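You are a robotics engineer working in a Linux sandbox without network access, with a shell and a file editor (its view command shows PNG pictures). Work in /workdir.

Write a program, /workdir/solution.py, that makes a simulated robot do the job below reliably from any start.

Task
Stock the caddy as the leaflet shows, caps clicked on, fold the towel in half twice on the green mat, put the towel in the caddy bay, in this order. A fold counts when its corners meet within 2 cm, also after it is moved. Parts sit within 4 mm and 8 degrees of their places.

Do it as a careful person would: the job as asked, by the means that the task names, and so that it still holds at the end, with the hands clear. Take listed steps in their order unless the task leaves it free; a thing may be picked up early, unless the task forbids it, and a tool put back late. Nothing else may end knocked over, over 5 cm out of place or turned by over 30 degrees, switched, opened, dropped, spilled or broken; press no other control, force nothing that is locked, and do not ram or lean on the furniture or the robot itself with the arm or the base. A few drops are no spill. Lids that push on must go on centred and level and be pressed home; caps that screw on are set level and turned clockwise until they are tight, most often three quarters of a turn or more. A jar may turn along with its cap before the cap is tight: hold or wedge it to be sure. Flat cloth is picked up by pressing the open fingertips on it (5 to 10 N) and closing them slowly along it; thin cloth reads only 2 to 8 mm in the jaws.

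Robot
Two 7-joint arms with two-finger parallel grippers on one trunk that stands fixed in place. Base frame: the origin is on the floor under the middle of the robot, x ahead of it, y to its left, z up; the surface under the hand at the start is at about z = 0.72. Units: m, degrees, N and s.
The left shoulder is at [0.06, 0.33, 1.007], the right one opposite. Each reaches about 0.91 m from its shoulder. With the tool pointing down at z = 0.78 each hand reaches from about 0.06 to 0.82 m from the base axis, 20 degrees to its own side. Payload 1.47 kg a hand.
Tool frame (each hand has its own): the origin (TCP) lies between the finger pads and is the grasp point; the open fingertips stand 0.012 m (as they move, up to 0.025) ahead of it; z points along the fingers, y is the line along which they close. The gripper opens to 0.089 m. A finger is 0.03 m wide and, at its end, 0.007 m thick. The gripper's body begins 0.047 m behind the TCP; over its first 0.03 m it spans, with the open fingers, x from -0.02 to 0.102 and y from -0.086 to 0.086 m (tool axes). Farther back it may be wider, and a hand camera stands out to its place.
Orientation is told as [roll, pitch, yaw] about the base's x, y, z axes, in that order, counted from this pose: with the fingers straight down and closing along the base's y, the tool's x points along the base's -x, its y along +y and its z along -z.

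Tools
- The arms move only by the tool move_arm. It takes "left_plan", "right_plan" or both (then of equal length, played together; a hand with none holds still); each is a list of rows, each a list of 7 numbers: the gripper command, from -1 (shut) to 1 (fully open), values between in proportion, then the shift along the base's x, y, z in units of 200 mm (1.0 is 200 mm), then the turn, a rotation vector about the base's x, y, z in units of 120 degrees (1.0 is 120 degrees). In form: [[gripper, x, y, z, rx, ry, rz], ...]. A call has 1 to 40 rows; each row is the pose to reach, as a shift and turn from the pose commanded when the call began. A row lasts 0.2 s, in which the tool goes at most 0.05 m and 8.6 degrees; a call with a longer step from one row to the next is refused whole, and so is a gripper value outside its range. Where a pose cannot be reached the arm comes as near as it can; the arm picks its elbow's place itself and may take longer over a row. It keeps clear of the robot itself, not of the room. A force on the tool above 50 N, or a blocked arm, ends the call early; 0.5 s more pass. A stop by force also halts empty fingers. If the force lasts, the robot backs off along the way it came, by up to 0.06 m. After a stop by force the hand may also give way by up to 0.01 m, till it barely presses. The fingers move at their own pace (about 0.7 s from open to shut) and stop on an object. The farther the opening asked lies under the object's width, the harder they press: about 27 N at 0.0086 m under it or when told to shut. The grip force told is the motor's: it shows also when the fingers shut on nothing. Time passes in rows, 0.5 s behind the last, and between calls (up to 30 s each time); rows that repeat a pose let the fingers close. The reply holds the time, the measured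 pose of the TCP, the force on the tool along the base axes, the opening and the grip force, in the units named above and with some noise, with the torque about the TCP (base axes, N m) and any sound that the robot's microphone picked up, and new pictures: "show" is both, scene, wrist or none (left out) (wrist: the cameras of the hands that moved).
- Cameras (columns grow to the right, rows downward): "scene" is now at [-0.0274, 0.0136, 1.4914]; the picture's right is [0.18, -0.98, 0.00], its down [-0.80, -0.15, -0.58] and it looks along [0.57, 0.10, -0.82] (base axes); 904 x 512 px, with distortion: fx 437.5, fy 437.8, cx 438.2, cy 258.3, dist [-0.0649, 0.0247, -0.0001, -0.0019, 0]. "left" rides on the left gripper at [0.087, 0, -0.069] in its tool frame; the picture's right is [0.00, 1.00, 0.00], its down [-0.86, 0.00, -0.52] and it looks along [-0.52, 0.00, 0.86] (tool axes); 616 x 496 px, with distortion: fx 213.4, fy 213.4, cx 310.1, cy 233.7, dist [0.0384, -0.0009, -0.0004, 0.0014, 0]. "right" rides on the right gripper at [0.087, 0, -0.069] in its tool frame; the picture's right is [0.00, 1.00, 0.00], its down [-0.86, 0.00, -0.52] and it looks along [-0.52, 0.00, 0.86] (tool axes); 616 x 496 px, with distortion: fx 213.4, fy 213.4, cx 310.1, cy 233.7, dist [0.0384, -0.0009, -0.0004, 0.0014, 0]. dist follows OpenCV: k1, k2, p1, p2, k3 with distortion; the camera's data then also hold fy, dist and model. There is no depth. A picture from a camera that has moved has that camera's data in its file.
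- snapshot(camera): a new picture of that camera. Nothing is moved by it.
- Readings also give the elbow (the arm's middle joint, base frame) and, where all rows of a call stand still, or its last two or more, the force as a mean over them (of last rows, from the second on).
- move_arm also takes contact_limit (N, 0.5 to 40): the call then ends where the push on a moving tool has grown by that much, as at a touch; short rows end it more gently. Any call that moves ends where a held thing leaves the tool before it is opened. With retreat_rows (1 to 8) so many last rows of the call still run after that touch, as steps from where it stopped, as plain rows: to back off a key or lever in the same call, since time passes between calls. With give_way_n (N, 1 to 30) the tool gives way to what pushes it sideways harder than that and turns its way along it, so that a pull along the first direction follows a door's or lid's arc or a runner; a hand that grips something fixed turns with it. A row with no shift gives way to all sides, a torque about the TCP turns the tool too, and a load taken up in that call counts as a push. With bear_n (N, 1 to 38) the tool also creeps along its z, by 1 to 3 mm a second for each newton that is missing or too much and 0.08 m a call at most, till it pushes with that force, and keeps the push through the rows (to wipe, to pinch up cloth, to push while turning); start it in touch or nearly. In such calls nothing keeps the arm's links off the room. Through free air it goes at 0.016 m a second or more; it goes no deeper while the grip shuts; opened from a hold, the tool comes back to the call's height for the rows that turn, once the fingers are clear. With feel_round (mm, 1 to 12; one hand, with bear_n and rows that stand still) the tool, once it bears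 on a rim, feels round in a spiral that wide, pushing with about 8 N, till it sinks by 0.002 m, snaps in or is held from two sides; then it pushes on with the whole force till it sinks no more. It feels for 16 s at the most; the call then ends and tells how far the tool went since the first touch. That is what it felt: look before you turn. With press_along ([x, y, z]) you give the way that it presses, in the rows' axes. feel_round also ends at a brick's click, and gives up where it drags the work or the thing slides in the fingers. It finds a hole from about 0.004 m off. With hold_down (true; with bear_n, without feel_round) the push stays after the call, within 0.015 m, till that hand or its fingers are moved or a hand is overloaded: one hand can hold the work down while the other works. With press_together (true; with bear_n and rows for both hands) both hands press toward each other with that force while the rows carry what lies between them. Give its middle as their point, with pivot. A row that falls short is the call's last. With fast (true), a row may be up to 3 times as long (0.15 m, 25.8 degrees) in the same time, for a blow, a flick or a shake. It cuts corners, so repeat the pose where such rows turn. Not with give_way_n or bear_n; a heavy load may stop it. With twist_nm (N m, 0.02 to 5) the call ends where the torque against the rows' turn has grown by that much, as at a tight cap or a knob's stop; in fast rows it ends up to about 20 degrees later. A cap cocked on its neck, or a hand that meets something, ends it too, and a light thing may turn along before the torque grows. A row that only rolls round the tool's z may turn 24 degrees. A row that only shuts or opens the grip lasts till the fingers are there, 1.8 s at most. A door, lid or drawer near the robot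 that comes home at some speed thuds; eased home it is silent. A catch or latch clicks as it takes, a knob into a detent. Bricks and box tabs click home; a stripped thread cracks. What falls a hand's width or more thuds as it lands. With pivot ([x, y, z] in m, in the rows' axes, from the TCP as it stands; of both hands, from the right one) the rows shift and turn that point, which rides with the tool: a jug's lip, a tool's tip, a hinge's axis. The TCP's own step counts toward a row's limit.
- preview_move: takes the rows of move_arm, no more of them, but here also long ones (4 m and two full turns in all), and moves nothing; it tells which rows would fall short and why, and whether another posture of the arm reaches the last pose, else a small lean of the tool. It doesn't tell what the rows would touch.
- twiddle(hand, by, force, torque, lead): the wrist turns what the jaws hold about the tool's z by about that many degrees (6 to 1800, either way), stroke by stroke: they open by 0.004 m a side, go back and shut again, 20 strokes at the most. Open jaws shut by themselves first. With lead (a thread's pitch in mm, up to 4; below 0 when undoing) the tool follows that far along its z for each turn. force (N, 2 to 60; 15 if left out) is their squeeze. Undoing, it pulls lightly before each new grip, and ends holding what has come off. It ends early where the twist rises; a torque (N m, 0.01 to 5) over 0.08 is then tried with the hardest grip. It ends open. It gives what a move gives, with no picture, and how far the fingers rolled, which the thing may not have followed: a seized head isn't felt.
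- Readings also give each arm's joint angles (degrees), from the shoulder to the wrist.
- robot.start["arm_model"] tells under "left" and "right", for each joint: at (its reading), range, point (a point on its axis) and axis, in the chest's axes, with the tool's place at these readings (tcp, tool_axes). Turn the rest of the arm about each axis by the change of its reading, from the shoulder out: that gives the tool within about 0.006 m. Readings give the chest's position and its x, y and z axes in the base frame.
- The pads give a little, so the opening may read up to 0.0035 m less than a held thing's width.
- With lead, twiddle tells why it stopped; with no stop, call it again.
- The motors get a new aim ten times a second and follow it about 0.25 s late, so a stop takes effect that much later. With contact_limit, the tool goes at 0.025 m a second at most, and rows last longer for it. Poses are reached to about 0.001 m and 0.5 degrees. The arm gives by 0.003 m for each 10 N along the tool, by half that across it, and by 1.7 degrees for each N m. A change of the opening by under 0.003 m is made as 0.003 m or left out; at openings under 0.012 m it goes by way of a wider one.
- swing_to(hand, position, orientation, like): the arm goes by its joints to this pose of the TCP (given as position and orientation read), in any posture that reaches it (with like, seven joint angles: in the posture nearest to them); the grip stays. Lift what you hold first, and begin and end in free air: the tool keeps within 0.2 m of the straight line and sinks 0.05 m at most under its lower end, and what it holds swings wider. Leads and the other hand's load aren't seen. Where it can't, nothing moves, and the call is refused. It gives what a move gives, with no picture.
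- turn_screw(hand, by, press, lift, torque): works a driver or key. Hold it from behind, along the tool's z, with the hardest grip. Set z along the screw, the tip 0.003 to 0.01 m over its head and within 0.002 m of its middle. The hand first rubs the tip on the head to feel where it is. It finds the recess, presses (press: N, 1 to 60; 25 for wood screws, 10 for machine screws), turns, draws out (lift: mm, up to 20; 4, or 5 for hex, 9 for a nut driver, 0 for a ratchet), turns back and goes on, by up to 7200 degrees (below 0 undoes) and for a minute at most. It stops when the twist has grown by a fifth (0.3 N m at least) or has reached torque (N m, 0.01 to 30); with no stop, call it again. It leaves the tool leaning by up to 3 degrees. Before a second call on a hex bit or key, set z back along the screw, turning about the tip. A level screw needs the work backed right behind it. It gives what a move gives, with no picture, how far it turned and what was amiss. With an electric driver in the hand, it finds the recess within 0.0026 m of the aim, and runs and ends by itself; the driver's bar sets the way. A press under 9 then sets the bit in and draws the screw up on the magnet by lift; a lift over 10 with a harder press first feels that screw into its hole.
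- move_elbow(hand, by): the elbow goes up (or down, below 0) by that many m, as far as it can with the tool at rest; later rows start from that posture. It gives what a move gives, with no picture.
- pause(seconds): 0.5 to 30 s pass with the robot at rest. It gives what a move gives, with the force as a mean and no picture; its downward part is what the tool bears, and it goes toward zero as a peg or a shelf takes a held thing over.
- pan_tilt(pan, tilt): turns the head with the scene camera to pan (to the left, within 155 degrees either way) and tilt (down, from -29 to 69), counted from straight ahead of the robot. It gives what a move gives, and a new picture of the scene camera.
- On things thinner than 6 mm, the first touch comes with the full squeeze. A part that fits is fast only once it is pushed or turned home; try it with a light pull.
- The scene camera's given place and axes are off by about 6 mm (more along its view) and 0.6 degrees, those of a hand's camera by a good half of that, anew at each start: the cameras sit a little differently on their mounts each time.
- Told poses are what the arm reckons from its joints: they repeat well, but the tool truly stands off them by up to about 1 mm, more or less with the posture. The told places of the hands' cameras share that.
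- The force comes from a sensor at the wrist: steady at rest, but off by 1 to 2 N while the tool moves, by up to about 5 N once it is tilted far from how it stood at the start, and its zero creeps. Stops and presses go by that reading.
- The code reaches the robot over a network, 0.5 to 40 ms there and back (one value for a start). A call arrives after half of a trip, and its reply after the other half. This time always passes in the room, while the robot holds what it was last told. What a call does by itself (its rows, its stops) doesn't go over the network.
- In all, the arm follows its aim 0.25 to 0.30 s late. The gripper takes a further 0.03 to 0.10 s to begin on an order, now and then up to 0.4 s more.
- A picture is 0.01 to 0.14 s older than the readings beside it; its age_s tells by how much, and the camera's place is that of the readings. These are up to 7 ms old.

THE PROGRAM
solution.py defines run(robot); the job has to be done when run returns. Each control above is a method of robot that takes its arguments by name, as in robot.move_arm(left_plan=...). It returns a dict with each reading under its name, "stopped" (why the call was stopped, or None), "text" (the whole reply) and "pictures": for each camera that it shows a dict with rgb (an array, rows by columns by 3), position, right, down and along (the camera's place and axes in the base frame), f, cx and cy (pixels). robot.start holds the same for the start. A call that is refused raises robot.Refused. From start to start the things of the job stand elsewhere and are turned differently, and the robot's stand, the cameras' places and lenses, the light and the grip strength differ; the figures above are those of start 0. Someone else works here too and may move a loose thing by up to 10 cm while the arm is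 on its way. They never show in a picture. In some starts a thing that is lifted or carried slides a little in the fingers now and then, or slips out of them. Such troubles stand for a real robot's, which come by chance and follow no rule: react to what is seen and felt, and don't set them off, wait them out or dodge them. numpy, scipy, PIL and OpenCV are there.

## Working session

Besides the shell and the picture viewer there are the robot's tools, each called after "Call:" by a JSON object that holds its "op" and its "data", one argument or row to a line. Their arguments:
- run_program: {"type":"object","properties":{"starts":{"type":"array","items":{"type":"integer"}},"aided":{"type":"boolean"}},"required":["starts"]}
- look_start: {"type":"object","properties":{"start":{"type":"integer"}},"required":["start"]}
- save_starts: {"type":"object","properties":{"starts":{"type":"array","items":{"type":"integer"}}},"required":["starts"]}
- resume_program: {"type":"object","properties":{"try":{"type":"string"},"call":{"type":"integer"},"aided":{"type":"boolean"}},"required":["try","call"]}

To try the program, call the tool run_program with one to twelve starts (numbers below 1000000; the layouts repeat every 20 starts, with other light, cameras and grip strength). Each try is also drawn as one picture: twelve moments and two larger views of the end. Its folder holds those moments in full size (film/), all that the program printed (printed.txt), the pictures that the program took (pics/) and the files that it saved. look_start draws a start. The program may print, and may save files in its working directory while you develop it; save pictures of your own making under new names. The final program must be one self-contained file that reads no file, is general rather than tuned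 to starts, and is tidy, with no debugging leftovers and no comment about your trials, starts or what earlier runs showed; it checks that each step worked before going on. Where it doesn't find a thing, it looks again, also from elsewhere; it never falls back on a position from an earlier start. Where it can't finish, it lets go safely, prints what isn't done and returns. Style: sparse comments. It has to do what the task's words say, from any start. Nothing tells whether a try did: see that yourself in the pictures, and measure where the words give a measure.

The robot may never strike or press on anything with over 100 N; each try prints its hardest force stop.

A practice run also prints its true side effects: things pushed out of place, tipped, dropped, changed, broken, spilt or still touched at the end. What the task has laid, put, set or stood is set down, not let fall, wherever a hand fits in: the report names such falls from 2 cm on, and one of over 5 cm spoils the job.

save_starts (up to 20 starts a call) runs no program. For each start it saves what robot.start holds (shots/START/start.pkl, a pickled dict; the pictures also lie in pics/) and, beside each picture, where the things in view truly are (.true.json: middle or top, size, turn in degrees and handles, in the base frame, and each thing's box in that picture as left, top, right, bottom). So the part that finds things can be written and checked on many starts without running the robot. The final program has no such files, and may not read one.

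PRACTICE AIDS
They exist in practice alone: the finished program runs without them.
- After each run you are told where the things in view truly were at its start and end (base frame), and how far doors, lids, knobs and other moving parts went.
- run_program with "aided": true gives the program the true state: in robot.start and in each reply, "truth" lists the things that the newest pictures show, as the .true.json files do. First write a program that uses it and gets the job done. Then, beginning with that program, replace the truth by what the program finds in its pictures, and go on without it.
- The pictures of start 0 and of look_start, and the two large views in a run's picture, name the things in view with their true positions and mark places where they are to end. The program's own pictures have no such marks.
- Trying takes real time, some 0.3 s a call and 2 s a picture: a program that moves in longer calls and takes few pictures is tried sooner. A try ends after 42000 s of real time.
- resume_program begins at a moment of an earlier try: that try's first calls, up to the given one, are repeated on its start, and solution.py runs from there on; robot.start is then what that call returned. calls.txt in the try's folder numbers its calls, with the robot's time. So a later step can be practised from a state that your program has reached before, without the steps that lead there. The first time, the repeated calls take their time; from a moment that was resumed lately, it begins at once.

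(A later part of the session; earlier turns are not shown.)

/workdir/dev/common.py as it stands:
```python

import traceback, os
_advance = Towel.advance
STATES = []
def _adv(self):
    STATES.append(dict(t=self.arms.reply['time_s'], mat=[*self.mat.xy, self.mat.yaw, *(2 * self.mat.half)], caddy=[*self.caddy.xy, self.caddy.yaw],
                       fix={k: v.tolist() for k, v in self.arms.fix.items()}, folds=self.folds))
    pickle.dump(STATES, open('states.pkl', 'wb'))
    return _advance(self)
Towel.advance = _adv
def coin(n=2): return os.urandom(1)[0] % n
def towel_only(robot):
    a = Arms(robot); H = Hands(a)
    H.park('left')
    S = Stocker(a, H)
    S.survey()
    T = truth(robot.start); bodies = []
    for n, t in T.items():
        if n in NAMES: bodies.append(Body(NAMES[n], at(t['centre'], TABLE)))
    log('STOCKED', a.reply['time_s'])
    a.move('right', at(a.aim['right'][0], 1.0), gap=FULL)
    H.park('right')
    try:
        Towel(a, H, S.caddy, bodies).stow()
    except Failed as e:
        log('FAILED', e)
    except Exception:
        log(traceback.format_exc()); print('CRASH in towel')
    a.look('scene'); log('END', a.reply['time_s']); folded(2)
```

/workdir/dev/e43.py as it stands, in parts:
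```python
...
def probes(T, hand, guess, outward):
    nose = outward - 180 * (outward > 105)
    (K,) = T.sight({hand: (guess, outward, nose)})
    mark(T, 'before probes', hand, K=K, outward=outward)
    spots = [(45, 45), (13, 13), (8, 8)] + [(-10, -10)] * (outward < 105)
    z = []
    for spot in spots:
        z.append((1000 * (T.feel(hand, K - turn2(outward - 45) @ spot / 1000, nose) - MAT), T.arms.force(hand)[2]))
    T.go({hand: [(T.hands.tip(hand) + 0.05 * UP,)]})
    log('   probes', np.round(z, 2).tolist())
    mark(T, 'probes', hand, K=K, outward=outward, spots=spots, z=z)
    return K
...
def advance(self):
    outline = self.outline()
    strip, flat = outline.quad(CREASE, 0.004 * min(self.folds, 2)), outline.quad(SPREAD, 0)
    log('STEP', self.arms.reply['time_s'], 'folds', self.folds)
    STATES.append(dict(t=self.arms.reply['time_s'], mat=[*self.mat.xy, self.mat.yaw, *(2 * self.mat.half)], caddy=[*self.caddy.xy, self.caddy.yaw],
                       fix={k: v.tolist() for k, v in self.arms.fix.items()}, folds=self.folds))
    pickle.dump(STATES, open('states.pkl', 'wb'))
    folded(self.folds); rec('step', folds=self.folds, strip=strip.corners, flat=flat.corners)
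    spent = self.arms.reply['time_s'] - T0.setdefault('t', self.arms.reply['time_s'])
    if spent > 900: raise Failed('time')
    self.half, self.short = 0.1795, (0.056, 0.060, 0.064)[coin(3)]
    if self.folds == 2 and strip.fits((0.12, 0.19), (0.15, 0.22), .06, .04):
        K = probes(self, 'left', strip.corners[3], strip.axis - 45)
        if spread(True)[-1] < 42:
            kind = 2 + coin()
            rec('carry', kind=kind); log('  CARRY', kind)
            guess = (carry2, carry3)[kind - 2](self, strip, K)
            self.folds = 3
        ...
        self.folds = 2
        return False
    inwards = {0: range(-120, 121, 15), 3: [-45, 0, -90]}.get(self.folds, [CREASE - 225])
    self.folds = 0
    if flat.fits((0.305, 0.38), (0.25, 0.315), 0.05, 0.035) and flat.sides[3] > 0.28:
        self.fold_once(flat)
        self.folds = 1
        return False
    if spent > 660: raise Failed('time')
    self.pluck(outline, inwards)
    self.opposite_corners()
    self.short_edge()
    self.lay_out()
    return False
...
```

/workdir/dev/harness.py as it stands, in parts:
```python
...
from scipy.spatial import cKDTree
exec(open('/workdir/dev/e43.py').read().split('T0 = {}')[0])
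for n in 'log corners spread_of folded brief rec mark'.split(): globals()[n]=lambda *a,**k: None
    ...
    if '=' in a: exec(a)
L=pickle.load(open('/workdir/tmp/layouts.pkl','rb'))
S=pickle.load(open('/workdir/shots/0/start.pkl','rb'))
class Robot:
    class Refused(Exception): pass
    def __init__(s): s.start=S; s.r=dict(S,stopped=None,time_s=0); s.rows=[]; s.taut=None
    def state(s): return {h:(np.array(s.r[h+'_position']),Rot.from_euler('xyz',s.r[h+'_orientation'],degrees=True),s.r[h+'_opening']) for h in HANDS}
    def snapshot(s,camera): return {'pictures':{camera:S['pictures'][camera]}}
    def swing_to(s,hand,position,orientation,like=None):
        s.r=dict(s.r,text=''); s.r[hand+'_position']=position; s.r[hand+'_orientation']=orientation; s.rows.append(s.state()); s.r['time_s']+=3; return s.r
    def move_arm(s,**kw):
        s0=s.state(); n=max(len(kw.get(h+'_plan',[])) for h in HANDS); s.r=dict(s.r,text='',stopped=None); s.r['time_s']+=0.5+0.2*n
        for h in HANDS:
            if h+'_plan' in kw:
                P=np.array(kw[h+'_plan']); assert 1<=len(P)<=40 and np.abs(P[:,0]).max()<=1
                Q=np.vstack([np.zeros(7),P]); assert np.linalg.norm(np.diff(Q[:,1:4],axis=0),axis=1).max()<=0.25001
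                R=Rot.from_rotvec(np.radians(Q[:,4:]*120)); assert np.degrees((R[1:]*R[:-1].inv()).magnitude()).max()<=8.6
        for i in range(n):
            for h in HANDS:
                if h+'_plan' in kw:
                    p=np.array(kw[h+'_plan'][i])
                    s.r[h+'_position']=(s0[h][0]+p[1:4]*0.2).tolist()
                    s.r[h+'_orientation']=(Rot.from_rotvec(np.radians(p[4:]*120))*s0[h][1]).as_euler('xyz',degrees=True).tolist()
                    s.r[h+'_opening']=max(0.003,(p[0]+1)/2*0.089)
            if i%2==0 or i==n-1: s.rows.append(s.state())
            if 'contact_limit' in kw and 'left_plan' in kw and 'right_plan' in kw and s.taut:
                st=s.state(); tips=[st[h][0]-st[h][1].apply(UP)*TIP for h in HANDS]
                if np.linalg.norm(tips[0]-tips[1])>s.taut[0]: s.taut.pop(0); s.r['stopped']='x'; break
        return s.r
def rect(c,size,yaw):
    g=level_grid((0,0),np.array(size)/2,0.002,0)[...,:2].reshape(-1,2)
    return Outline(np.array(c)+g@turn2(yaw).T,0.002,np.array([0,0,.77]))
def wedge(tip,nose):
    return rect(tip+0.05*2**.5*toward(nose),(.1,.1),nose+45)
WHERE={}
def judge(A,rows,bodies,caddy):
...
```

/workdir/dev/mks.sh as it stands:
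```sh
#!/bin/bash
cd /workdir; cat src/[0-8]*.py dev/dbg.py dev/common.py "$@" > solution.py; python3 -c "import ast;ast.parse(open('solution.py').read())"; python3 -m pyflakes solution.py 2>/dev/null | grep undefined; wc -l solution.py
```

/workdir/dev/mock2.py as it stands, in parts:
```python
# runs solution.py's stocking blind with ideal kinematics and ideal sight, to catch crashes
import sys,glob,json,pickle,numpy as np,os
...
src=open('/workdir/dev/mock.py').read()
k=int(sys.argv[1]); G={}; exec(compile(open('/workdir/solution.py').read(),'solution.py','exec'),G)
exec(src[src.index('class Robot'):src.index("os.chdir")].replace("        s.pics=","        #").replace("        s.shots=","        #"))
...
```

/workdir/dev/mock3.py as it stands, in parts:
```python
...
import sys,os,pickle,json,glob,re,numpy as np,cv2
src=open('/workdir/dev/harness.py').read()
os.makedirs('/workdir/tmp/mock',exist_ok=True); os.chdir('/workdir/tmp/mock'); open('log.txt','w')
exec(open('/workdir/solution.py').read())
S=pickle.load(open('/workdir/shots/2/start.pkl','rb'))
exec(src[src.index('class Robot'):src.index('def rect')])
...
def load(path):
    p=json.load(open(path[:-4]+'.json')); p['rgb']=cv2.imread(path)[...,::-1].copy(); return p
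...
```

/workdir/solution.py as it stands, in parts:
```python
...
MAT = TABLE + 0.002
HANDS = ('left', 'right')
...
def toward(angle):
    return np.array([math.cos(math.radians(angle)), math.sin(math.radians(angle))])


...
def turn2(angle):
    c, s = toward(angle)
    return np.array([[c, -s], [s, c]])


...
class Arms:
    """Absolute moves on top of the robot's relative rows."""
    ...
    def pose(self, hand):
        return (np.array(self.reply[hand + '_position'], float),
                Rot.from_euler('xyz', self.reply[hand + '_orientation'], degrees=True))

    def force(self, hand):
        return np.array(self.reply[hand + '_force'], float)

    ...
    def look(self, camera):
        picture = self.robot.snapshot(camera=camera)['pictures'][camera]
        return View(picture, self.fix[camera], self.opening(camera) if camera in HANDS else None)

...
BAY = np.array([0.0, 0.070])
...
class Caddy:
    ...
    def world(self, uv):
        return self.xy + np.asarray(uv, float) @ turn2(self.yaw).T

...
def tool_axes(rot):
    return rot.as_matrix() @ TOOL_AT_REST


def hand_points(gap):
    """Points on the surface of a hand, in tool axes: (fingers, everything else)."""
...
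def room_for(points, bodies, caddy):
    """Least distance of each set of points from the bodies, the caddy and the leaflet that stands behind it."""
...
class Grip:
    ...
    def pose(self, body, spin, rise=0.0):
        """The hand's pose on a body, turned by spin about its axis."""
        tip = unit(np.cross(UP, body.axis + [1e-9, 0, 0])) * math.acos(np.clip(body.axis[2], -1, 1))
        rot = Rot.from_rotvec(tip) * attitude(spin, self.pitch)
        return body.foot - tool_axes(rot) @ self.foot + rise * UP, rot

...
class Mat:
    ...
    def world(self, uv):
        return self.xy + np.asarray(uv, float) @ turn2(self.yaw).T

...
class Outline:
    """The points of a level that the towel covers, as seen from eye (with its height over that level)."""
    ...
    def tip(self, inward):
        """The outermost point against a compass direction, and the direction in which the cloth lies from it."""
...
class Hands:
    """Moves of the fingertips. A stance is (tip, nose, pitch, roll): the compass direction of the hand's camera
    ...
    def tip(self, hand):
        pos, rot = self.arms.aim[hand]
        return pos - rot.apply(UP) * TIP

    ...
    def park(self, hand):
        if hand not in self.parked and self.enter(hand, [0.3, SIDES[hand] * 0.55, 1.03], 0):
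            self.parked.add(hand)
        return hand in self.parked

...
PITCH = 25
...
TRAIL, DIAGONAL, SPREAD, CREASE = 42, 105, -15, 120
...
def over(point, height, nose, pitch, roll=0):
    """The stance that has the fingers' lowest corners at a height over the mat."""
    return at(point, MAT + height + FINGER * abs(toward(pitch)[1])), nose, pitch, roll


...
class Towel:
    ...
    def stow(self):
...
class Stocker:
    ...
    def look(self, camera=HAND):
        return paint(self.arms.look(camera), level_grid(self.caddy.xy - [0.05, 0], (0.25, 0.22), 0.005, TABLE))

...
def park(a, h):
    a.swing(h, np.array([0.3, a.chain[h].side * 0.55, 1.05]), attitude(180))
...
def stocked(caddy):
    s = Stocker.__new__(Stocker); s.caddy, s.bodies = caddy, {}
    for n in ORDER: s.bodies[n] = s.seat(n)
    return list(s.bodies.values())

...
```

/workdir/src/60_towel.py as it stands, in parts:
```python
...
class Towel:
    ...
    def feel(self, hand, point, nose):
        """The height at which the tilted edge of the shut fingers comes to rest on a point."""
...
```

```bash
cd /workdir; python3 - <<'E'
p='dev/e43.py'; s=open(p).read()
s=s.replace('''        z.append((1000 * (T.feel(hand, K - turn2(outward - 45) @ spot / 1000, outward) - MAT), T.arms.force(hand)[2]))'''.replace("1000, outward)","1000, nose)"),
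'''        point = K - turn2(outward - 45) @ spot / 1000
        pos, rot = T.hands.pose(hand, *over(point + 0.0136 * toward(nose), 0.006, nose, PITCH))
        roomy = room_for(pos + np.vstack(hand_points(0)) @ tool_axes(rot).T, T.bodies, T.caddy) > 0.002
        z.append((1000 * (T.feel(hand, point, nose) - MAT), T.arms.force(hand)[2]) if roomy else (np.nan, np.nan))''')
open(p,'w').write(s)
E
cat > dev/mock4.py <<'E'
# crash test of the towel loop in solution.py with the kinematic robot and synthetic outlines
import sys,os,pickle,numpy as np
src=open('/workdir/dev/harness.py').read()
os.makedirs('/workdir/tmp/mock',exist_ok=True); os.chdir('/workdir/tmp/mock'); open('log.txt','w')
exec(compile(open('/workdir/solution.py').read(),'solution.py','exec'))
S=pickle.load(open('/workdir/shots/2/start.pkl','rb')); L=pickle.load(open('/workdir/tmp/layouts.pkl','rb')); k=int(sys.argv[1])
exec(src[src.index('class Robot'):src.index('WHERE={}')])
class R(Robot):
    def snapshot(s,camera): return {'pictures':{camera:S['pictures'][camera]},'truth':[dict(name='towel',own_corners=[[.5,.4,.723],[.5,.41,.724],[.51,.4,.725],[.5,.4,.73]],lies_open=.3,top_z=.74)]}
r=R(); A=Arms(r); H=Hands(A); caddy=Caddy(*L[k]['caddy'])
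for h in HANDS: H.park(h)
T=Towel(A,H,caddy,stocked(caddy)); m=Mat(*L[k]['mat'],0,.46,.40); T.unmoved=lambda o:None
def survey(): T.mat=m
T.survey=survey; FLAT=[0]
def outline():
    A.look('scene'); sc=m.world([-.06,.005])
    if T.folds==1: FLAT[0]=0; r.taut=[]; return rect(sc,(.3,.18),CREASE)
    r.taut=[.43,.25]
    if T.folds==2: return rect(sc+.075*toward(CREASE),(.15,.18),CREASE)
    if T.folds==3: return rect(caddy.world(BAY),(.15,.18),0)
    if FLAT[0]: r.taut=[.26]; return rect(m.world([-.165,.045])+.15*toward(SPREAD),(.36,.3),SPREAD)
    return rect(m.xy,(.2,.2),30)
T.outline=outline
def towel_in(view,centre,half,cell,z=0):
    if half==0.045: return wedge(centre,LAST)
    if half==0.07:
        o=rect(centre,(.05,.05),0); o.corner=lambda outward:centre; return o
    if half==0.25: return wedge(m.world([-.225,-.2])+.1*toward(42),42)
    FLAT[0]=1; c=(H.tip('right')[:2]+H.tip('left')[:2])/2+.21*toward(DIAGONAL+90)
    return Outline(np.vstack([wedge(c+s*.04*toward(DIAGONAL),DIAGONAL-90-5*s).points for s in (-1,1)]),.002,np.array([0,0,.77]))
def scoop(hand,tip,skew=0):
    globals()['LAST']=tip[1]; Towel.scoop(T,hand,tip,skew)
T.scoop=scoop; seam=lambda *a: np.random.rand()
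try: T.stow()
except Failed as e: print('FAILED',e)
print(r.r['time_s']); print(''.join(l[:120].rstrip()+'\n' for l in open('log.txt') if l.startswith(('STEP','MISS','  CARRY','   probes','   !!'))))
E
dev/mks.sh dev/e43.py; timeout 500 python3 dev/mock4.py 2; timeout 200 python3 dev/mock2.py 3 2>&1 | tail -5; grep -v "^ " tmp/log.txt | cut -c1-200 | tail -20
```

```text
2134 solution.py
FAILED time
739.6999999999998
STEP 6 folds 0
   !! 75.79999999999998 [''] [[31, -6, -3, 121, 0, 65, -151], [80, -31, -48, 124, -23, 79, -139]]
   !! 98.89999999999999 [''] [[31, -6, -3, 121, 0, 65, -151], [80, -31, -48, 124, -23, 79, -139]]
STEP 113.1 folds 0
   !! 135.20000000000002 [''] [[31, -6, -3, 121, 0, 65, -151], [80, -31, -48, 124, -23, 79, -139]]
STEP 148.20000000000002 folds 1
STEP 188.09999999999997 folds 2
   probes [[-2.54, 0.0], [-2.54, 0.0], [-2.54, 0.0], [-2.54, 0.0]]
   probes 202.09999999999997 [7, 10, 10, 11, 12, 14] [0.003, 0.003]
  CARRY 2
   probes [[0.46, 0.0], [0.46, 0.0], [0.46, 0.0]]
   probes 245.09999999999997 [7, 10, 10, 11, 12, 14] [0.003, np.float64(0.03)]
STEP 249.79999999999995 folds 3
   !! 318.09999999999985 [''] [[31, -6, -3, 121, 0, 65, -151], [80, -31, -48, 124, -23, 79, -139]]
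   !! 341.1999999999998 [''] [[31, -6, -3, 121, 0, 65, -151], [80, -31, -48, 124, -23, 79, -139]]
STEP 355.3999999999998 folds 0
   !! 377.4999999999998 [''] [[31, -6, -3, 121, 0, 65, -151], [80, -31, -48, 124, -23, 79, -139]]
STEP 390.4999999999998 folds 1
STEP 430.3999999999997 folds 2
   probes [[-2.54, 0.0], [-2.54, 0.0], [-2.54, 0.0], [-2.54, 0.0]]
   probes 444.39999999999964 [7, 10, 10, 11, 12, 14] [0.003, 0.003]
  CARRY 3
   probes [[0.46, 0.0], [0.46, 0.0], [0.46, 0.0]]
   probes 492.49999999999955 [7, 10, 10, 11, 12, 14] [0.003, 0.003]
STEP 497.19999999999953 folds 3
   !! 565.4999999999994 [''] [[31, -6, -3, 121, 0, 65, -151], [80, -31, -48, 124, -23, 79, -139]]
   !! 588.5999999999995 [''] [[31, -6, -3, 121, 0, 65, -151], [80, -31, -48, 124, -23, 79, -139]]
STEP 602.7999999999995 folds 0
   !! 624.8999999999995 [''] [[31, -6, -3, 121, 0, 65, -151], [80, -31, -48, 124, -23, 79, -139]]
STEP 637.8999999999995 folds 1
STEP 677.9999999999998 folds 2
   probes [[-2.54, 0.0], [-2.54, 0.0], [-2.54, 0.0], [-2.54, 0.0]]
   probes 691.9999999999998 [7, 10, 10, 11, 12, 14] [0.003, 0.003]
  CARRY 2
   probes [[0.46, 0.0], [0.46, 0.0], [0.46, 0.0]]
   probes 734.9999999999998 [7, 10, 10, 11, 12, 14] [0.003, np.float64(0.03)]
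STEP 739.6999999999998 folds 3

Looking again: the fingers caught no cloth.
Looking again: the fingers caught no cloth.
Looking again: the fingers caught no cloth.
Looking again: the fingers caught no cloth.
Looking again: the fingers caught no cloth.
STEP 509.0 folds 0
MISSED 527.0 the fingers caught no cloth
STEP 528.0 folds 0
MISSED 546.0 the fingers caught no cloth
STEP 547.0 folds 0
MISSED 565.0 the fingers caught no cloth
STEP 566.0 folds 0
MISSED 584.0 the fingers caught no cloth
STEP 585.0 folds 0
MISSED 603.0 the fingers caught no cloth
STEP 604.0 folds 0
MISSED 622.0 the fingers caught no cloth
STEP 623.0 folds 0
MISSED 641.0 the fingers caught no cloth
STEP 642.0 folds 0
MISSED 660.0 the fingers caught no cloth
STEP 661.0 folds 0
MISSED 679.0 the fingers caught no cloth
FAILED the towel could not be folded and laid in the bay
END 680.0
```

```bash
cd /workdir; sed -i 's/spent > 900/spent > 680/; s/spent > 660/spent > 420/' dev/e43.py; dev/mks.sh dev/e43.py
```

```text
2134 solution.py
```

Call:
{"op": "run_program", "data": {
  "starts": [240,241,242,243,244,245,246,247,248,250,251,257],
  "aided": true
}}

```text
start 240: the program ran to its end; ended at 750 s after 393 calls; force stops 0; side effects: none; picture: runs/043_start240/film.png
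truly, at the start (base frame, m): cleaning caddy middle [0.64, -0.042, 0.738], turned -91.0 degrees; air duster can middle [0.457, 0.109, 0.8], turned -141.0 degrees; wipes pot middle [0.469, -0.127, 0.761], turned 5.0 degrees; blue spray bottle middle [0.367, 0.034, 0.772], turned 158.0 degrees; green spray bottle middle [0.481, 0.011, 0.772], turned -17.0 degrees; swab tube middle [0.387, 0.1, 0.759], turned 162.0 degrees; keyboard brush middle [0.346, -0.156, 0.76], turned -71.0 degrees; label remover bottle middle [0.323, 0.108, 0.757], turned -101.0 degrees; blue spray cap middle [0.344, -0.104, 0.733], turned 50.0 degrees; green spray cap middle [0.372, -0.278, 0.733], turned -128.0 degrees; red spray cap middle [0.436, -0.066, 0.733], turned -24.0 degrees; teal pot lid middle [0.407, -0.209, 0.728], turned 98.0 degrees; towel middle [0.52, 0.37, 0.741], its own corners [[0.562, 0.406, 0.723], [0.575, 0.302, 0.741], [0.547, 0.266, 0.723], [0.405, 0.326, 0.723]], 25% lying open; green mat top [0.56, 0.35, 0.722], turned -90.0 degrees; caddy bay top [0.64, 0.028, 0.725], turned -91.0 degrees
truly, at the end (base frame, m): cleaning caddy middle [0.64, -0.042, 0.738], turned -90.0 degrees; air duster can middle [0.711, -0.11, 0.805], turned -141.0 degrees; wipes pot middle [0.71, -0.181, 0.766], turned 4.0 degrees; blue spray bottle middle [0.639, -0.111, 0.777], turned 158.0 degrees; green spray bottle middle [0.639, -0.18, 0.777], turned -16.0 degrees; swab tube middle [0.569, -0.099, 0.764], turned 164.0 degrees; keyboard brush middle [0.57, -0.145, 0.765], turned -70.0 degrees; label remover bottle middle [0.569, -0.19, 0.762], turned -102.0 degrees; blue spray cap middle [0.639, -0.111, 0.821], turned 1.0 degrees; green spray cap middle [0.639, -0.18, 0.821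], turned -124.0 degrees; red spray cap middle [0.711, -0.11, 0.878], turned -25.0 degrees; teal pot lid middle [0.71, -0.181, 0.804], turned 98.0 degrees; towel middle [0.505, 0.354, 0.726], its own corners [[0.654, 0.265, 0.725], [0.512, 0.515, 0.723], [0.489, 0.523, 0.723], [0.616, 0.259, 0.732]], 50% lying open; green mat top [0.56, 0.35, 0.722], turned -90.0 degrees; caddy bay top [0.64, 0.028, 0.725], turned -90.0 degrees
Looking again: the fingers caught no cloth.
Looking again: a hand did not get there.

start 241: the program ran to its end; ended at 799 s after 416 calls; force stops 0; side effects: none; picture: runs/043_start241/film.png
truly, at the start (base frame, m): cleaning caddy middle [0.688, -0.146, 0.738], turned -92.0 degrees; air duster can middle [0.489, 0.054, 0.8], turned -48.0 degrees; wipes pot middle [0.478, -0.196, 0.761], turned 5.0 degrees; blue spray bottle middle [0.466, -0.106, 0.772], turned 170.0 degrees; green spray bottle middle [0.515, -0.035, 0.772], turned 105.0 degrees; swab tube middle [0.454, -0.033, 0.759], turned -104.0 degrees; keyboard brush middle [0.376, -0.101, 0.76], turned -109.0 degrees; label remover bottle middle [0.381, 0.052, 0.757], turned -56.0 degrees; blue spray cap middle [0.405, -0.231, 0.733], turned 77.0 degrees; green spray cap middle [0.384, -0.16, 0.733], turned -41.0 degrees; red spray cap middle [0.402, -0.306, 0.733], turned -13.0 degrees; teal pot lid middle [0.52, -0.3, 0.728], turned -87.0 degrees; towel middle [0.614, 0.317, 0.738], its own corners [[0.626, 0.364, 0.723], [0.709, 0.255, 0.723], [0.718, 0.245, 0.723], [0.47, 0.278, 0.723]], 31% lying open; green mat top [0.61, 0.3, 0.722], turned -90.0 degrees; caddy bay top [0.69, -0.076, 0.725], turned -92.0 degrees
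truly, at the end (base frame, m): cleaning caddy middle [0.688, -0.146, 0.738], turned -92.0 degrees; air duster can middle [0.758, -0.217, 0.805], turned -46.0 degrees; wipes pot middle [0.754, -0.287, 0.766], turned 5.0 degrees; blue spray bottle middle [0.685, -0.214, 0.777], turned 170.0 degrees; green spray bottle middle [0.684, -0.284, 0.777], turned 105.0 degrees; swab tube middle [0.615, -0.201, 0.764], turned -104.0 degrees; keyboard brush middle [0.613, -0.246, 0.765], turned -108.0 degrees; label remover bottle middle [0.613, -0.292, 0.762], turned -56.0 degrees; blue spray cap middle [0.685, -0.214, 0.821], turned 77.0 degrees; green spray cap middle [0.684, -0.284, 0.821], turned -40.0 degrees; red spray cap middle [0.758, -0.217, 0.878], turned -44.0 degrees; teal pot lid middle [0.754, -0.287, 0.804], turned -72.0 degrees; towel middle [0.726, 0.446, 0.737], its own corners [[0.76, 0.461, 0.76], [0.701, 0.464, 0.726], [0.61, 0.38, 0.728], [0.851, 0.403, 0.733]], 23% lying open; green mat top [0.61, 0.3, 0.722], turned -90.0 degrees; caddy bay top [0.69, -0.076, 0.725], turned -92.0 degrees
Looking again: a hand did not get there.
Looking again: no corner of the towel came free.
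Looking again: a hand did not get there.

start 242: the program ran to its end; ended at 918 s after 500 calls; force stops 0; side effects: none; picture: runs/043_start242/film.png
truly, at the start (base frame, m): cleaning caddy middle [0.645, -0.17, 0.738], turned -88.0 degrees; air duster can middle [0.42, 0.004, 0.8], turned -12.0 degrees; wipes pot middle [0.436, -0.22, 0.761], turned 5.0 degrees; blue spray bottle middle [0.393, -0.152, 0.772], turned -2.0 degrees; green spray bottle middle [0.479, -0.127, 0.772], turned -2.0 degrees; swab tube middle [0.351, -0.301, 0.759], turned 92.0 degrees; keyboard brush middle [0.384, -0.356, 0.76], turned -135.0 degrees; label remover bottle middle [0.39, -0.065, 0.757], turned 38.0 degrees; blue spray cap middle [0.34, -0.101, 0.733], turned 177.0 degrees; green spray cap middle [0.37, -0.242, 0.733], turned -146.0 degrees; red spray cap middle [0.327, -0.353, 0.733], turned -12.0 degrees; teal pot lid middle [0.472, -0.326, 0.728], turned -70.0 degrees; towel middle [0.505, 0.295, 0.74], its own corners [[0.535, 0.346, 0.723], [0.598, 0.261, 0.76], [0.581, 0.204, 0.723], [0.371, 0.29, 0.723]], 30% lying open; green mat top [0.56, 0.25, 0.722], turned -90.0 degrees; caddy bay top [0.643, -0.1, 0.725], turned -88.0 degrees
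truly, at the end (base frame, m): cleaning caddy middle [0.645, -0.17, 0.738], turned -88.0 degrees; air duster can middle [0.719, -0.236, 0.805], turned -13.0 degrees; wipes pot middle [0.72, -0.307, 0.766], turned 5.0 degrees; blue spray bottle middle [0.646, -0.239, 0.777], turned -2.0 degrees; green spray bottle middle [0.65, -0.309, 0.777], turned 1.0 degrees; swab tube middle [0.576, -0.229, 0.764], turned 107.0 degrees; keyboard brush middle [0.577, -0.275, 0.765], turned -135.0 degrees; label remover bottle middle [0.579, -0.321, 0.762], turned 38.0 degrees; blue spray cap middle [0.646, -0.239, 0.821], turned 178.0 degrees; green spray cap middle [0.65, -0.309, 0.821], turned -150.0 degrees; red spray cap middle [0.719, -0.236, 0.878], turned 75.0 degrees; teal pot lid middle [0.72, -0.307, 0.804], turned -69.0 degrees; towel middle [0.47, 0.323, 0.729], its own corners [[0.487, 0.257, 0.749], [0.489, 0.415, 0.725], [0.519, 0.432, 0.726], [0.517, 0.427, 0.738]], 28% lying open; green mat top [0.56, 0.25, 0.722], turned -90.0 degrees; caddy bay top [0.643, -0.1, 0.725], turned -88.0 degrees
Looking again: the fingers caught no cloth.
Looking again: the fingers caught no cloth.

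start 243: the program ran to its end; ended at 840 s after 426 calls; force stops 0; side effects: none; picture: runs/043_start243/film.png
truly, at the start (base frame, m): cleaning caddy middle [0.641, -0.196, 0.738], turned -93.0 degrees; air duster can middle [0.468, -0.001, 0.8], turned 73.0 degrees; wipes pot middle [0.439, -0.258, 0.761], turned 18.0 degrees; blue spray bottle middle [0.473, -0.161, 0.772], turned -34.0 degrees; green spray bottle middle [0.407, -0.075, 0.772], turned 11.0 degrees; swab tube middle [0.347, -0.109, 0.759], turned -91.0 degrees; keyboard brush middle [0.395, -0.354, 0.76], turned -154.0 degrees; label remover bottle middle [0.465, -0.101, 0.757], turned 14.0 degrees; blue spray cap middle [0.333, -0.241, 0.733], turned 173.0 degrees; green spray cap middle [0.455, -0.341, 0.733], turned 17.0 degrees; red spray cap middle [0.407, -0.164, 0.733], turned -59.0 degrees; teal pot lid middle [0.332, -0.345, 0.728], turned -174.0 degrees; towel middle [0.565, 0.224, 0.74], its own corners [[0.59, 0.273, 0.723], [0.652, 0.198, 0.754], [0.633, 0.128, 0.723], [0.428, 0.217, 0.723]], 29% lying open; green mat top [0.56, 0.25, 0.722], turned -90.0 degrees; caddy bay top [0.645, -0.126, 0.725], turned -93.0 degrees
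truly, at the end (base frame, m): cleaning caddy middle [0.641, -0.196, 0.738], turned -93.0 degrees; air duster can middle [0.709, -0.268, 0.805], turned 73.0 degrees; wipes pot middle [0.704, -0.338, 0.766], turned 18.0 degrees; blue spray bottle middle [0.636, -0.264, 0.777], turned -34.0 degrees; green spray bottle middle [0.632, -0.334, 0.777], turned 11.0 degrees; swab tube middle [0.567, -0.249, 0.764], turned -90.0 degrees; keyboard brush middle [0.564, -0.295, 0.765], turned -153.0 degrees; label remover bottle middle [0.563, -0.34, 0.762], turned 14.0 degrees; blue spray cap middle [0.636, -0.264, 0.821], turned 178.0 degrees; green spray cap middle [0.632, -0.334, 0.821], turned 18.0 degrees; red spray cap middle [0.709, -0.268, 0.878], turned -55.0 degrees; teal pot lid middle [0.704, -0.338, 0.804], turned 155.0 degrees; towel middle [0.481, 0.26, 0.728], its own corners [[0.512, 0.058, 0.732], [0.339, 0.142, 0.726], [0.416, 0.464, 0.73], [0.666, 0.368, 0.723]], 81% lying open; green mat top [0.56, 0.25, 0.722], turned -90.0 degrees; caddy bay top [0.644, -0.126, 0.725], turned -93.0 degrees

start 244: the program ran to its end; ended at 852 s after 442 calls; force stops 0; side effects: none; picture: runs/043_start244/film.png
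truly, at the start (base frame, m): cleaning caddy middle [0.712, -0.107, 0.738], turned -90.0 degrees; air duster can middle [0.504, 0.025, 0.8], turned -10.0 degrees; wipes pot middle [0.51, -0.196, 0.761], turned 1.0 degrees; blue spray bottle middle [0.426, -0.161, 0.772], turned 122.0 degrees; green spray bottle middle [0.491, -0.116, 0.772], turned -172.0 degrees; swab tube middle [0.429, 0.027, 0.759], turned 146.0 degrees; keyboard brush middle [0.558, -0.055, 0.76], turned -102.0 degrees; label remover bottle middle [0.433, -0.075, 0.757], turned -59.0 degrees; blue spray cap middle [0.378, 0.045, 0.733], turned -86.0 degrees; green spray cap middle [0.376, -0.075, 0.733], turned 171.0 degrees; red spray cap middle [0.404, -0.221, 0.733], turned 87.0 degrees; teal pot lid middle [0.417, -0.298, 0.728], turned -109.0 degrees; towel middle [0.621, 0.333, 0.74], its own corners [[0.655, 0.371, 0.723], [0.702, 0.286, 0.728], [0.678, 0.247, 0.726], [0.483, 0.344, 0.723]], 30% lying open; green mat top [0.61, 0.3, 0.722], turned -90.0 degrees; caddy bay top [0.712, -0.037, 0.725], turned -90.0 degrees
truly, at the end (base frame, m): cleaning caddy middle [0.713, -0.107, 0.738], turned -90.0 degrees; air duster can middle [0.785, -0.176, 0.805], turned -15.0 degrees; wipes pot middle [0.785, -0.247, 0.766], turned 1.0 degrees; blue spray bottle middle [0.714, -0.176, 0.777], turned 123.0 degrees; green spray bottle middle [0.714, -0.246, 0.777], turned -172.0 degrees; swab tube middle [0.642, -0.165, 0.764], turned 146.0 degrees; keyboard brush middle [0.642, -0.211, 0.765], turned -102.0 degrees; label remover bottle middle [0.642, -0.257, 0.762], turned -59.0 degrees; blue spray cap middle [0.714, -0.176, 0.821], turned -89.0 degrees; green spray cap middle [0.714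, -0.246, 0.821], turned 171.0 degrees; red spray cap middle [0.785, -0.176, 0.878], turned 57.0 degrees; teal pot lid middle [0.785, -0.247, 0.804], turned -109.0 degrees; towel middle [0.499, 0.268, 0.728], its own corners [[0.474, 0.47, 0.724], [0.385, 0.244, 0.735], [0.629, 0.082, 0.733], [0.433, 0.236, 0.723]], 47% lying open; green mat top [0.61, 0.3, 0.722], turned -90.0 degrees; caddy bay top [0.712, -0.037, 0.725], turned -90.0 degrees
Looking again: the can slipped out.
Looking again: the towel is not where it was.

start 245: the program ran to its end; ended at 782 s after 397 calls; force stops 0; side effects: none; picture: runs/043_start245/film.png
truly, at the start (base frame, m): cleaning caddy middle [0.7, -0.185, 0.738], turned -89.0 degrees; air duster can middle [0.458, -0.03, 0.8], turned -7.0 degrees; wipes pot middle [0.449, -0.215, 0.761], turned -173.0 degrees; blue spray bottle middle [0.54, -0.165, 0.772], turned -4.0 degrees; green spray bottle middle [0.473, -0.101, 0.772], turned 92.0 degrees; swab tube middle [0.428, -0.155, 0.759], turned -88.0 degrees; keyboard brush middle [0.49, -0.297, 0.76], turned 47.0 degrees; label remover bottle middle [0.39, -0.03, 0.757], turned 13.0 degrees; blue spray cap middle [0.523, -0.03, 0.733], turned -146.0 degrees; green spray cap middle [0.517, -0.238, 0.733], turned 106.0 degrees; red spray cap middle [0.408, -0.314, 0.733], turned -41.0 degrees; teal pot lid middle [0.49, -0.371, 0.728], turned 178.0 degrees; towel middle [0.615, 0.231, 0.74], its own corners [[0.645, 0.286, 0.723], [0.687, 0.172, 0.748], [0.696, 0.148, 0.723], [0.453, 0.239, 0.723]], 32% lying open; green mat top [0.61, 0.25, 0.722], turned -90.0 degrees; caddy bay top [0.699, -0.115, 0.725], turned -89.0 degrees
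truly, at the end (base frame, m): cleaning caddy middle [0.7, -0.185, 0.738], turned -89.0 degrees; air duster can middle [0.774, -0.253, 0.805], turned -7.0 degrees; wipes pot middle [0.774, -0.323, 0.766], turned -173.0 degrees; blue spray bottle middle [0.701, -0.254, 0.777], turned -4.0 degrees; green spray bottle middle [0.703, -0.324, 0.777], turned 93.0 degrees; swab tube middle [0.632, -0.243, 0.764], turned -88.0 degrees; keyboard brush middle [0.631, -0.289, 0.765], turned 47.0 degrees; label remover bottle middle [0.632, -0.335, 0.762], turned 8.0 degrees; blue spray cap middle [0.701, -0.254, 0.821], turned -148.0 degrees; green spray cap middle [0.703, -0.324, 0.821], turned 77.0 degrees; red spray cap middle [0.774, -0.253, 0.878], turned -71.0 degrees; teal pot lid middle [0.774, -0.323, 0.804], turned -121.0 degrees; towel middle [0.575, 0.269, 0.726], its own corners [[0.378, 0.177, 0.73], [0.45, 0.412, 0.729], [0.774, 0.378, 0.727], [0.686, 0.104, 0.723]], 81% lying open; green mat top [0.61, 0.25, 0.722], turned -90.0 degrees; caddy bay top [0.699, -0.115, 0.725], turned -89.0 degrees
Looking again: the lid is not where it was.

start 246: the program ran to its end; ended at 762 s after 388 calls; force stops 0; side effects: none; picture: runs/043_start246/film.png
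truly, at the start (base frame, m): cleaning caddy middle [0.735, -0.253, 0.738], turned -86.0 degrees; air duster can middle [0.465, -0.091, 0.8], turned 73.0 degrees; wipes pot middle [0.559, -0.374, 0.761], turned -7.0 degrees; blue spray bottle middle [0.554, -0.262, 0.772], turned -156.0 degrees; green spray bottle middle [0.55, -0.121, 0.772], turned -168.0 degrees; swab tube middle [0.481, -0.355, 0.759], turned -14.0 degrees; keyboard brush middle [0.423, -0.186, 0.76], turned -38.0 degrees; label remover bottle middle [0.487, -0.176, 0.757], turned -178.0 degrees; blue spray cap middle [0.555, -0.185, 0.733], turned 131.0 degrees; green spray cap middle [0.489, -0.267, 0.733], turned -48.0 degrees; red spray cap middle [0.446, -0.414, 0.733], turned -52.0 degrees; teal pot lid middle [0.557, -0.458, 0.728], turned -10.0 degrees; towel middle [0.63, 0.098, 0.74], its own corners [[0.65, 0.141, 0.723], [0.716, 0.068, 0.752], [0.704, 0.002, 0.723], [0.507, 0.107, 0.723]], 29% lying open; caddy bay top [0.729, -0.184, 0.725], turned -86.0 degrees
truly, at the end (base frame, m): cleaning caddy middle [0.735, -0.253, 0.738], turned -86.0 degrees; air duster can middle [0.811, -0.317, 0.805], turned 73.0 degrees; wipes pot middle [0.818, -0.387, 0.766], turned -7.0 degrees; blue spray bottle middle [0.741, -0.322, 0.777], turned -156.0 degrees; green spray bottle middle [0.746, -0.392, 0.777], turned -168.0 degrees; swab tube middle [0.67, -0.315, 0.764], turned -14.0 degrees; keyboard brush middle [0.673, -0.361, 0.765], turned -38.0 degrees; label remover bottle middle [0.676, -0.406, 0.762], turned -177.0 degrees; blue spray cap middle [0.741, -0.322, 0.821], turned 130.0 degrees; green spray cap middle [0.746, -0.392, 0.821], turned -48.0 degrees; red spray cap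 middle [0.811, -0.317, 0.878], turned -53.0 degrees; teal pot lid middle [0.818, -0.387, 0.804], turned -10.0 degrees; towel middle [0.63, 0.174, 0.726], its own corners [[0.824, 0.295, 0.723], [0.755, 0.023, 0.723], [0.434, 0.069, 0.723], [0.5, 0.309, 0.723]], 84% lying open; green mat top [0.66, 0.15, 0.722], turned -90.0 degrees; caddy bay top [0.73, -0.184, 0.725], turned -86.0 degrees

start 247: the program ran to its end; ended at 896 s after 470 calls; force stops 0; side effects: none; picture: runs/043_start247/film.png
truly, at the start (base frame, m): cleaning caddy middle [0.694, -0.186, 0.738], turned -93.0 degrees; air duster can middle [0.514, -0.045, 0.8], turned -14.0 degrees; wipes pot middle [0.498, -0.289, 0.761], turned -5.0 degrees; blue spray bottle middle [0.427, -0.218, 0.772], turned 80.0 degrees; green spray bottle middle [0.452, -0.132, 0.772], turned 78.0 degrees; swab tube middle [0.519, -0.204, 0.759], turned 115.0 degrees; keyboard brush middle [0.381, -0.153, 0.76], turned -125.0 degrees; label remover bottle middle [0.42, 0.007, 0.757], turned 17.0 degrees; blue spray cap middle [0.43, -0.053, 0.733], turned -65.0 degrees; green spray cap middle [0.379, -0.075, 0.733], turned 72.0 degrees; red spray cap middle [0.4, -0.333, 0.733], turned -71.0 degrees; teal pot lid middle [0.5, -0.373, 0.728], turned 121.0 degrees; towel middle [0.593, 0.273, 0.74], its own corners [[0.629, 0.301, 0.723], [0.66, 0.211, 0.732], [0.618, 0.168, 0.723], [0.485, 0.355, 0.723]], 29% lying open; green mat top [0.61, 0.25, 0.722], turned -90.0 degrees; caddy bay top [0.698, -0.116, 0.725], turned -93.0 degrees
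truly, at the end (base frame, m): cleaning caddy middle [0.694, -0.186, 0.738], turned -93.0 degrees; air duster can middle [0.763, -0.258, 0.805], turned -14.0 degrees; wipes pot middle [0.76, -0.329, 0.766], turned -4.0 degrees; blue spray bottle middle [0.691, -0.256, 0.777], turned 80.0 degrees; green spray bottle middle [0.687, -0.325, 0.777], turned 78.0 degrees; swab tube middle [0.621, -0.241, 0.764], turned 114.0 degrees; keyboard brush middle [0.619, -0.286, 0.765], turned -125.0 degrees; label remover bottle middle [0.617, -0.333, 0.762], turned 16.0 degrees; blue spray cap middle [0.691, -0.256, 0.821], turned -81.0 degrees; green spray cap middle [0.687, -0.325, 0.821], turned 72.0 degrees; red spray cap middle [0.763, -0.258, 0.878], turned -101.0 degrees; teal pot lid middle [0.76, -0.329, 0.804], turned 121.0 degrees; towel middle [0.701, -0.116, 0.732], its own corners [[0.639, -0.036, 0.739], [0.664, -0.035, 0.726], [0.634, -0.029, 0.727], [0.624, -0.038, 0.737]], 24% lying open; green mat top [0.61, 0.25, 0.722], turned -90.0 degrees; caddy bay top [0.697, -0.116, 0.725], turned -93.0 degrees

start 248: the program ran to its end; ended at 989 s after 477 calls; force stops 1, the hardest at 50 N; side effects: none; picture: runs/043_start248/film.png
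truly, at the start (base frame, m): cleaning caddy middle [0.638, -0.165, 0.738], turned -88.0 degrees; air duster can middle [0.377, 0.002, 0.8], turned 124.0 degrees; wipes pot middle [0.443, -0.32, 0.761], turned -26.0 degrees; blue spray bottle middle [0.433, -0.203, 0.772], turned 13.0 degrees; green spray bottle middle [0.388, -0.142, 0.772], turned -102.0 degrees; swab tube middle [0.328, -0.196, 0.759], turned 0.0 degrees; keyboard brush middle [0.343, -0.383, 0.76], turned -32.0 degrees; label remover bottle middle [0.464, -0.115, 0.757], turned -108.0 degrees; blue spray cap middle [0.468, -0.065, 0.733], turned -107.0 degrees; green spray cap middle [0.326, -0.141, 0.733], turned -110.0 degrees; red spray cap middle [0.469, 0.011, 0.733], turned -165.0 degrees; teal pot lid middle [0.35, -0.312, 0.728], turned -27.0 degrees; towel middle [0.502, 0.231, 0.74], its own corners [[0.535, 0.274, 0.723], [0.56, 0.139, 0.723], [0.549, 0.127, 0.723], [0.354, 0.28, 0.723]], 31% lying open; green mat top [0.56, 0.25, 0.722], turned -90.0 degrees; caddy bay top [0.635, -0.095, 0.725], turned -88.0 degrees
truly, at the end (base frame, m): cleaning caddy middle [0.637, -0.168, 0.738], turned -92.0 degrees; air duster can middle [0.706, -0.24, 0.806], turned 119.0 degrees; wipes pot middle [0.704, -0.309, 0.766], turned -15.0 degrees; blue spray bottle middle [0.433, -0.203, 0.772], turned 13.0 degrees; green spray bottle middle [0.388, -0.142, 0.772], turned -102.0 degrees; swab tube middle [0.328, -0.196, 0.759], turned 0.0 degrees; keyboard brush middle [0.343, -0.383, 0.76], turned -32.0 degrees; label remover bottle middle [0.464, -0.115, 0.757], turned -108.0 degrees; blue spray cap middle [0.468, -0.065, 0.733], turned -107.0 degrees; green spray cap middle [0.326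, -0.141, 0.733], turned -110.0 degrees; red spray cap middle [0.469, 0.011, 0.733], turned -165.0 degrees; towel middle [0.498, 0.251, 0.729], its own corners [[0.643, 0.09, 0.723], [0.597, 0.239, 0.733], [0.414, 0.431, 0.735], [0.337, 0.187, 0.738]], 60% lying open; green mat top [0.56, 0.25, 0.722], turned -90.0 degrees; caddy bay top [0.639, -0.098, 0.725], turned -92.0 degrees
Looking again: the can did not go in.
Looking again: the lid did not go in.
Looking again: the lid did not go in.
Looking again: the fingers did not get the lid.
FAILED the lid did not click on
Looking again: the fingers caught no cloth.

start 250: the program ran to its end; ended at 929 s after 474 calls; force stops 0; side effects: none; picture: runs/043_start250/film.png
truly, at the start (base frame, m): cleaning caddy middle [0.755, -0.104, 0.738], turned -89.0 degrees; air duster can middle [0.54, 0.046, 0.8], turned -5.0 degrees; wipes pot middle [0.565, -0.176, 0.761], turned -11.0 degrees; blue spray bottle middle [0.568, -0.1, 0.772], turned -2.0 degrees; green spray bottle middle [0.56, -0.028, 0.772], turned -45.0 degrees; swab tube middle [0.438, -0.042, 0.759], turned 131.0 degrees; keyboard brush middle [0.481, -0.299, 0.76], turned 176.0 degrees; label remover bottle middle [0.469, 0.014, 0.757], turned 67.0 degrees; blue spray cap middle [0.5, -0.192, 0.733], turned 155.0 degrees; green spray cap middle [0.486, -0.122, 0.733], turned -139.0 degrees; red spray cap middle [0.43, -0.222, 0.733], turned -71.0 degrees; teal pot lid middle [0.544, -0.27, 0.728], turned -122.0 degrees; towel middle [0.651, 0.348, 0.741], its own corners [[0.686, 0.389, 0.723], [0.717, 0.287, 0.736], [0.708, 0.254, 0.723], [0.525, 0.357, 0.723]], 28% lying open; green mat top [0.66, 0.3, 0.722],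 turned -90.0 degrees; caddy bay top [0.753, -0.034, 0.725], turned -89.0 degrees
truly, at the end (base frame, m): cleaning caddy middle [0.755, -0.104, 0.738], turned -89.0 degrees; air duster can middle [0.829, -0.171, 0.805], turned -2.0 degrees; wipes pot middle [0.831, -0.242, 0.766], turned -10.0 degrees; blue spray bottle middle [0.757, -0.174, 0.777], turned -2.0 degrees; green spray bottle middle [0.758, -0.243, 0.777], turned -61.0 degrees; swab tube middle [0.686, -0.163, 0.764], turned 131.0 degrees; keyboard brush middle [0.687, -0.21, 0.765], turned 176.0 degrees; label remover bottle middle [0.688, -0.255, 0.762], turned 67.0 degrees; blue spray cap middle [0.757, -0.174, 0.821], turned 149.0 degrees; green spray cap middle [0.758, -0.243, 0.821], turned -139.0 degrees; red spray cap middle [0.829, -0.171, 0.878], turned -71.0 degrees; teal pot lid middle [0.831, -0.242, 0.804], turned 160.0 degrees; towel middle [0.573, 0.367, 0.726], its own corners [[0.609, 0.471, 0.731], [0.604, 0.461, 0.742], [0.614, 0.459, 0.742], [0.609, 0.474, 0.726]], 26% lying open; green mat top [0.66, 0.3, 0.722], turned -90.0 degrees; caddy bay top [0.753, -0.034, 0.725], turned -89.0 degrees
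Looking again: a hand did not get there.
Looking again: a hand did not get there.

start 251: the program ran to its end; ended at 813 s after 417 calls; force stops 0; side effects: none; picture: runs/043_start251/film.png
truly, at the start (base frame, m): cleaning caddy middle [0.648, -0.208, 0.738], turned -92.0 degrees; air duster can middle [0.444, -0.073, 0.8], turned 5.0 degrees; wipes pot middle [0.465, -0.314, 0.761], turned 143.0 degrees; blue spray bottle middle [0.389, -0.174, 0.772], turned 22.0 degrees; green spray bottle middle [0.466, -0.202, 0.772], turned -15.0 degrees; swab tube middle [0.411, -0.233, 0.759], turned -4.0 degrees; keyboard brush middle [0.387, -0.323, 0.76], turned -53.0 degrees; label remover bottle middle [0.459, -0.138, 0.757], turned -73.0 degrees; blue spray cap middle [0.348, -0.09, 0.733], turned 55.0 degrees; green spray cap middle [0.335, -0.405, 0.733], turned -4.0 degrees; red spray cap middle [0.347, -0.239, 0.733], turned 142.0 degrees; teal pot lid middle [0.43, -0.395, 0.728], turned 97.0 degrees; towel middle [0.527, 0.119, 0.74], its own corners [[0.548, 0.159, 0.723], [0.592, 0.056, 0.742], [0.606, 0.028, 0.729], [0.427, 0.14, 0.723]], 27% lying open; green mat top [0.56, 0.2, 0.722], turned -90.0 degrees; caddy bay top [0.65, -0.138, 0.725], turned -92.0 degrees
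truly, at the end (base frame, m): cleaning caddy middle [0.647, -0.208, 0.738], turned -92.0 degrees; air duster can middle [0.719, -0.279, 0.805], turned 5.0 degrees; wipes pot middle [0.714, -0.35, 0.766], turned 144.0 degrees; blue spray bottle middle [0.645, -0.277, 0.777], turned 22.0 degrees; green spray bottle middle [0.644, -0.347, 0.777], turned -15.0 degrees; swab tube middle [0.575, -0.264, 0.764], turned -4.0 degrees; keyboard brush middle [0.575, -0.308, 0.765], turned -53.0 degrees; label remover bottle middle [0.574, -0.354, 0.762], turned -72.0 degrees; blue spray cap middle [0.645, -0.277, 0.821], turned 56.0 degrees; green spray cap middle [0.644, -0.347, 0.821], turned -2.0 degrees; red spray cap middle [0.719, -0.279, 0.878], turned 65.0 degrees; teal pot lid middle [0.714, -0.35, 0.804], turned 82.0 degrees; towel middle [0.439, 0.143, 0.729], its own corners [[0.408, 0.368, 0.733], [0.322, 0.132, 0.721], [0.581, -0.03, 0.721], [0.372, 0.115, 0.725]], 42% lying open; green mat top [0.56, 0.2, 0.722], turned -90.0 degrees; caddy bay top [0.65, -0.138, 0.725], turned -92.0 degrees
Looking again: the towel is not where it was.

start 257: the program ran to its end; ended at 741 s after 400 calls; force stops 0; side effects: none; picture: runs/043_start257/film.png
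truly, at the start (base frame, m): cleaning caddy middle [0.645, -0.308, 0.738], turned -89.0 degrees; air duster can middle [0.463, -0.149, 0.8], turned -7.0 degrees; wipes pot middle [0.468, -0.441, 0.761], turned -11.0 degrees; blue spray bottle middle [0.362, -0.391, 0.772], turned -86.0 degrees; green spray bottle middle [0.481, -0.323, 0.772], turned 175.0 degrees; swab tube middle [0.335, -0.276, 0.759], turned -61.0 degrees; keyboard brush middle [0.399, -0.442, 0.76], turned 94.0 degrees; label remover bottle middle [0.469, -0.215, 0.757], turned 117.0 degrees; blue spray cap middle [0.431, -0.516, 0.733], turned 69.0 degrees; green spray cap middle [0.359, -0.176, 0.733], turned -107.0 degrees; red spray cap middle [0.407, -0.326, 0.733], turned -163.0 degrees; teal pot lid middle [0.335, -0.48, 0.728], turned -79.0 degrees; towel middle [0.571, 0.037, 0.741], its own corners [[0.601, 0.079, 0.723], [0.619, -0.04, 0.736], [0.638, -0.054, 0.723], [0.43, 0.056, 0.723]], 30% lying open; green mat top [0.56, 0.1, 0.722], turned -90.0 degrees; caddy bay top [0.644, -0.238, 0.725], turned -89.0 degrees
truly, at the end (base frame, m): cleaning caddy middle [0.645, -0.308, 0.738], turned -89.0 degrees; air duster can middle [0.719, -0.374, 0.805], turned -8.0 degrees; wipes pot middle [0.719, -0.445, 0.766], turned -11.0 degrees; blue spray bottle middle [0.646, -0.376, 0.777], turned -41.0 degrees; green spray bottle middle [0.648, -0.446, 0.777], turned 176.0 degrees; swab tube middle [0.576, -0.366, 0.764], turned -45.0 degrees; keyboard brush middle [0.577, -0.412, 0.765], turned 94.0 degrees; label remover bottle middle [0.579, -0.459, 0.762], turned 117.0 degrees; blue spray cap middle [0.646, -0.376, 0.821], turned 69.0 degrees; green spray cap middle [0.648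, -0.446, 0.821], turned -108.0 degrees; red spray cap middle [0.719, -0.374, 0.878], turned 166.0 degrees; teal pot lid middle [0.719, -0.445, 0.804], turned -79.0 degrees; towel middle [0.668, -0.23, 0.733], its own corners [[0.587, -0.152, 0.735], [0.597, -0.158, 0.728], [0.595, -0.156, 0.726], [0.607, -0.145, 0.732]], 25% lying open; green mat top [0.56, 0.1, 0.722], turned -90.0 degrees; caddy bay top [0.644, -0.238, 0.725], turned -89.0 degrees
```

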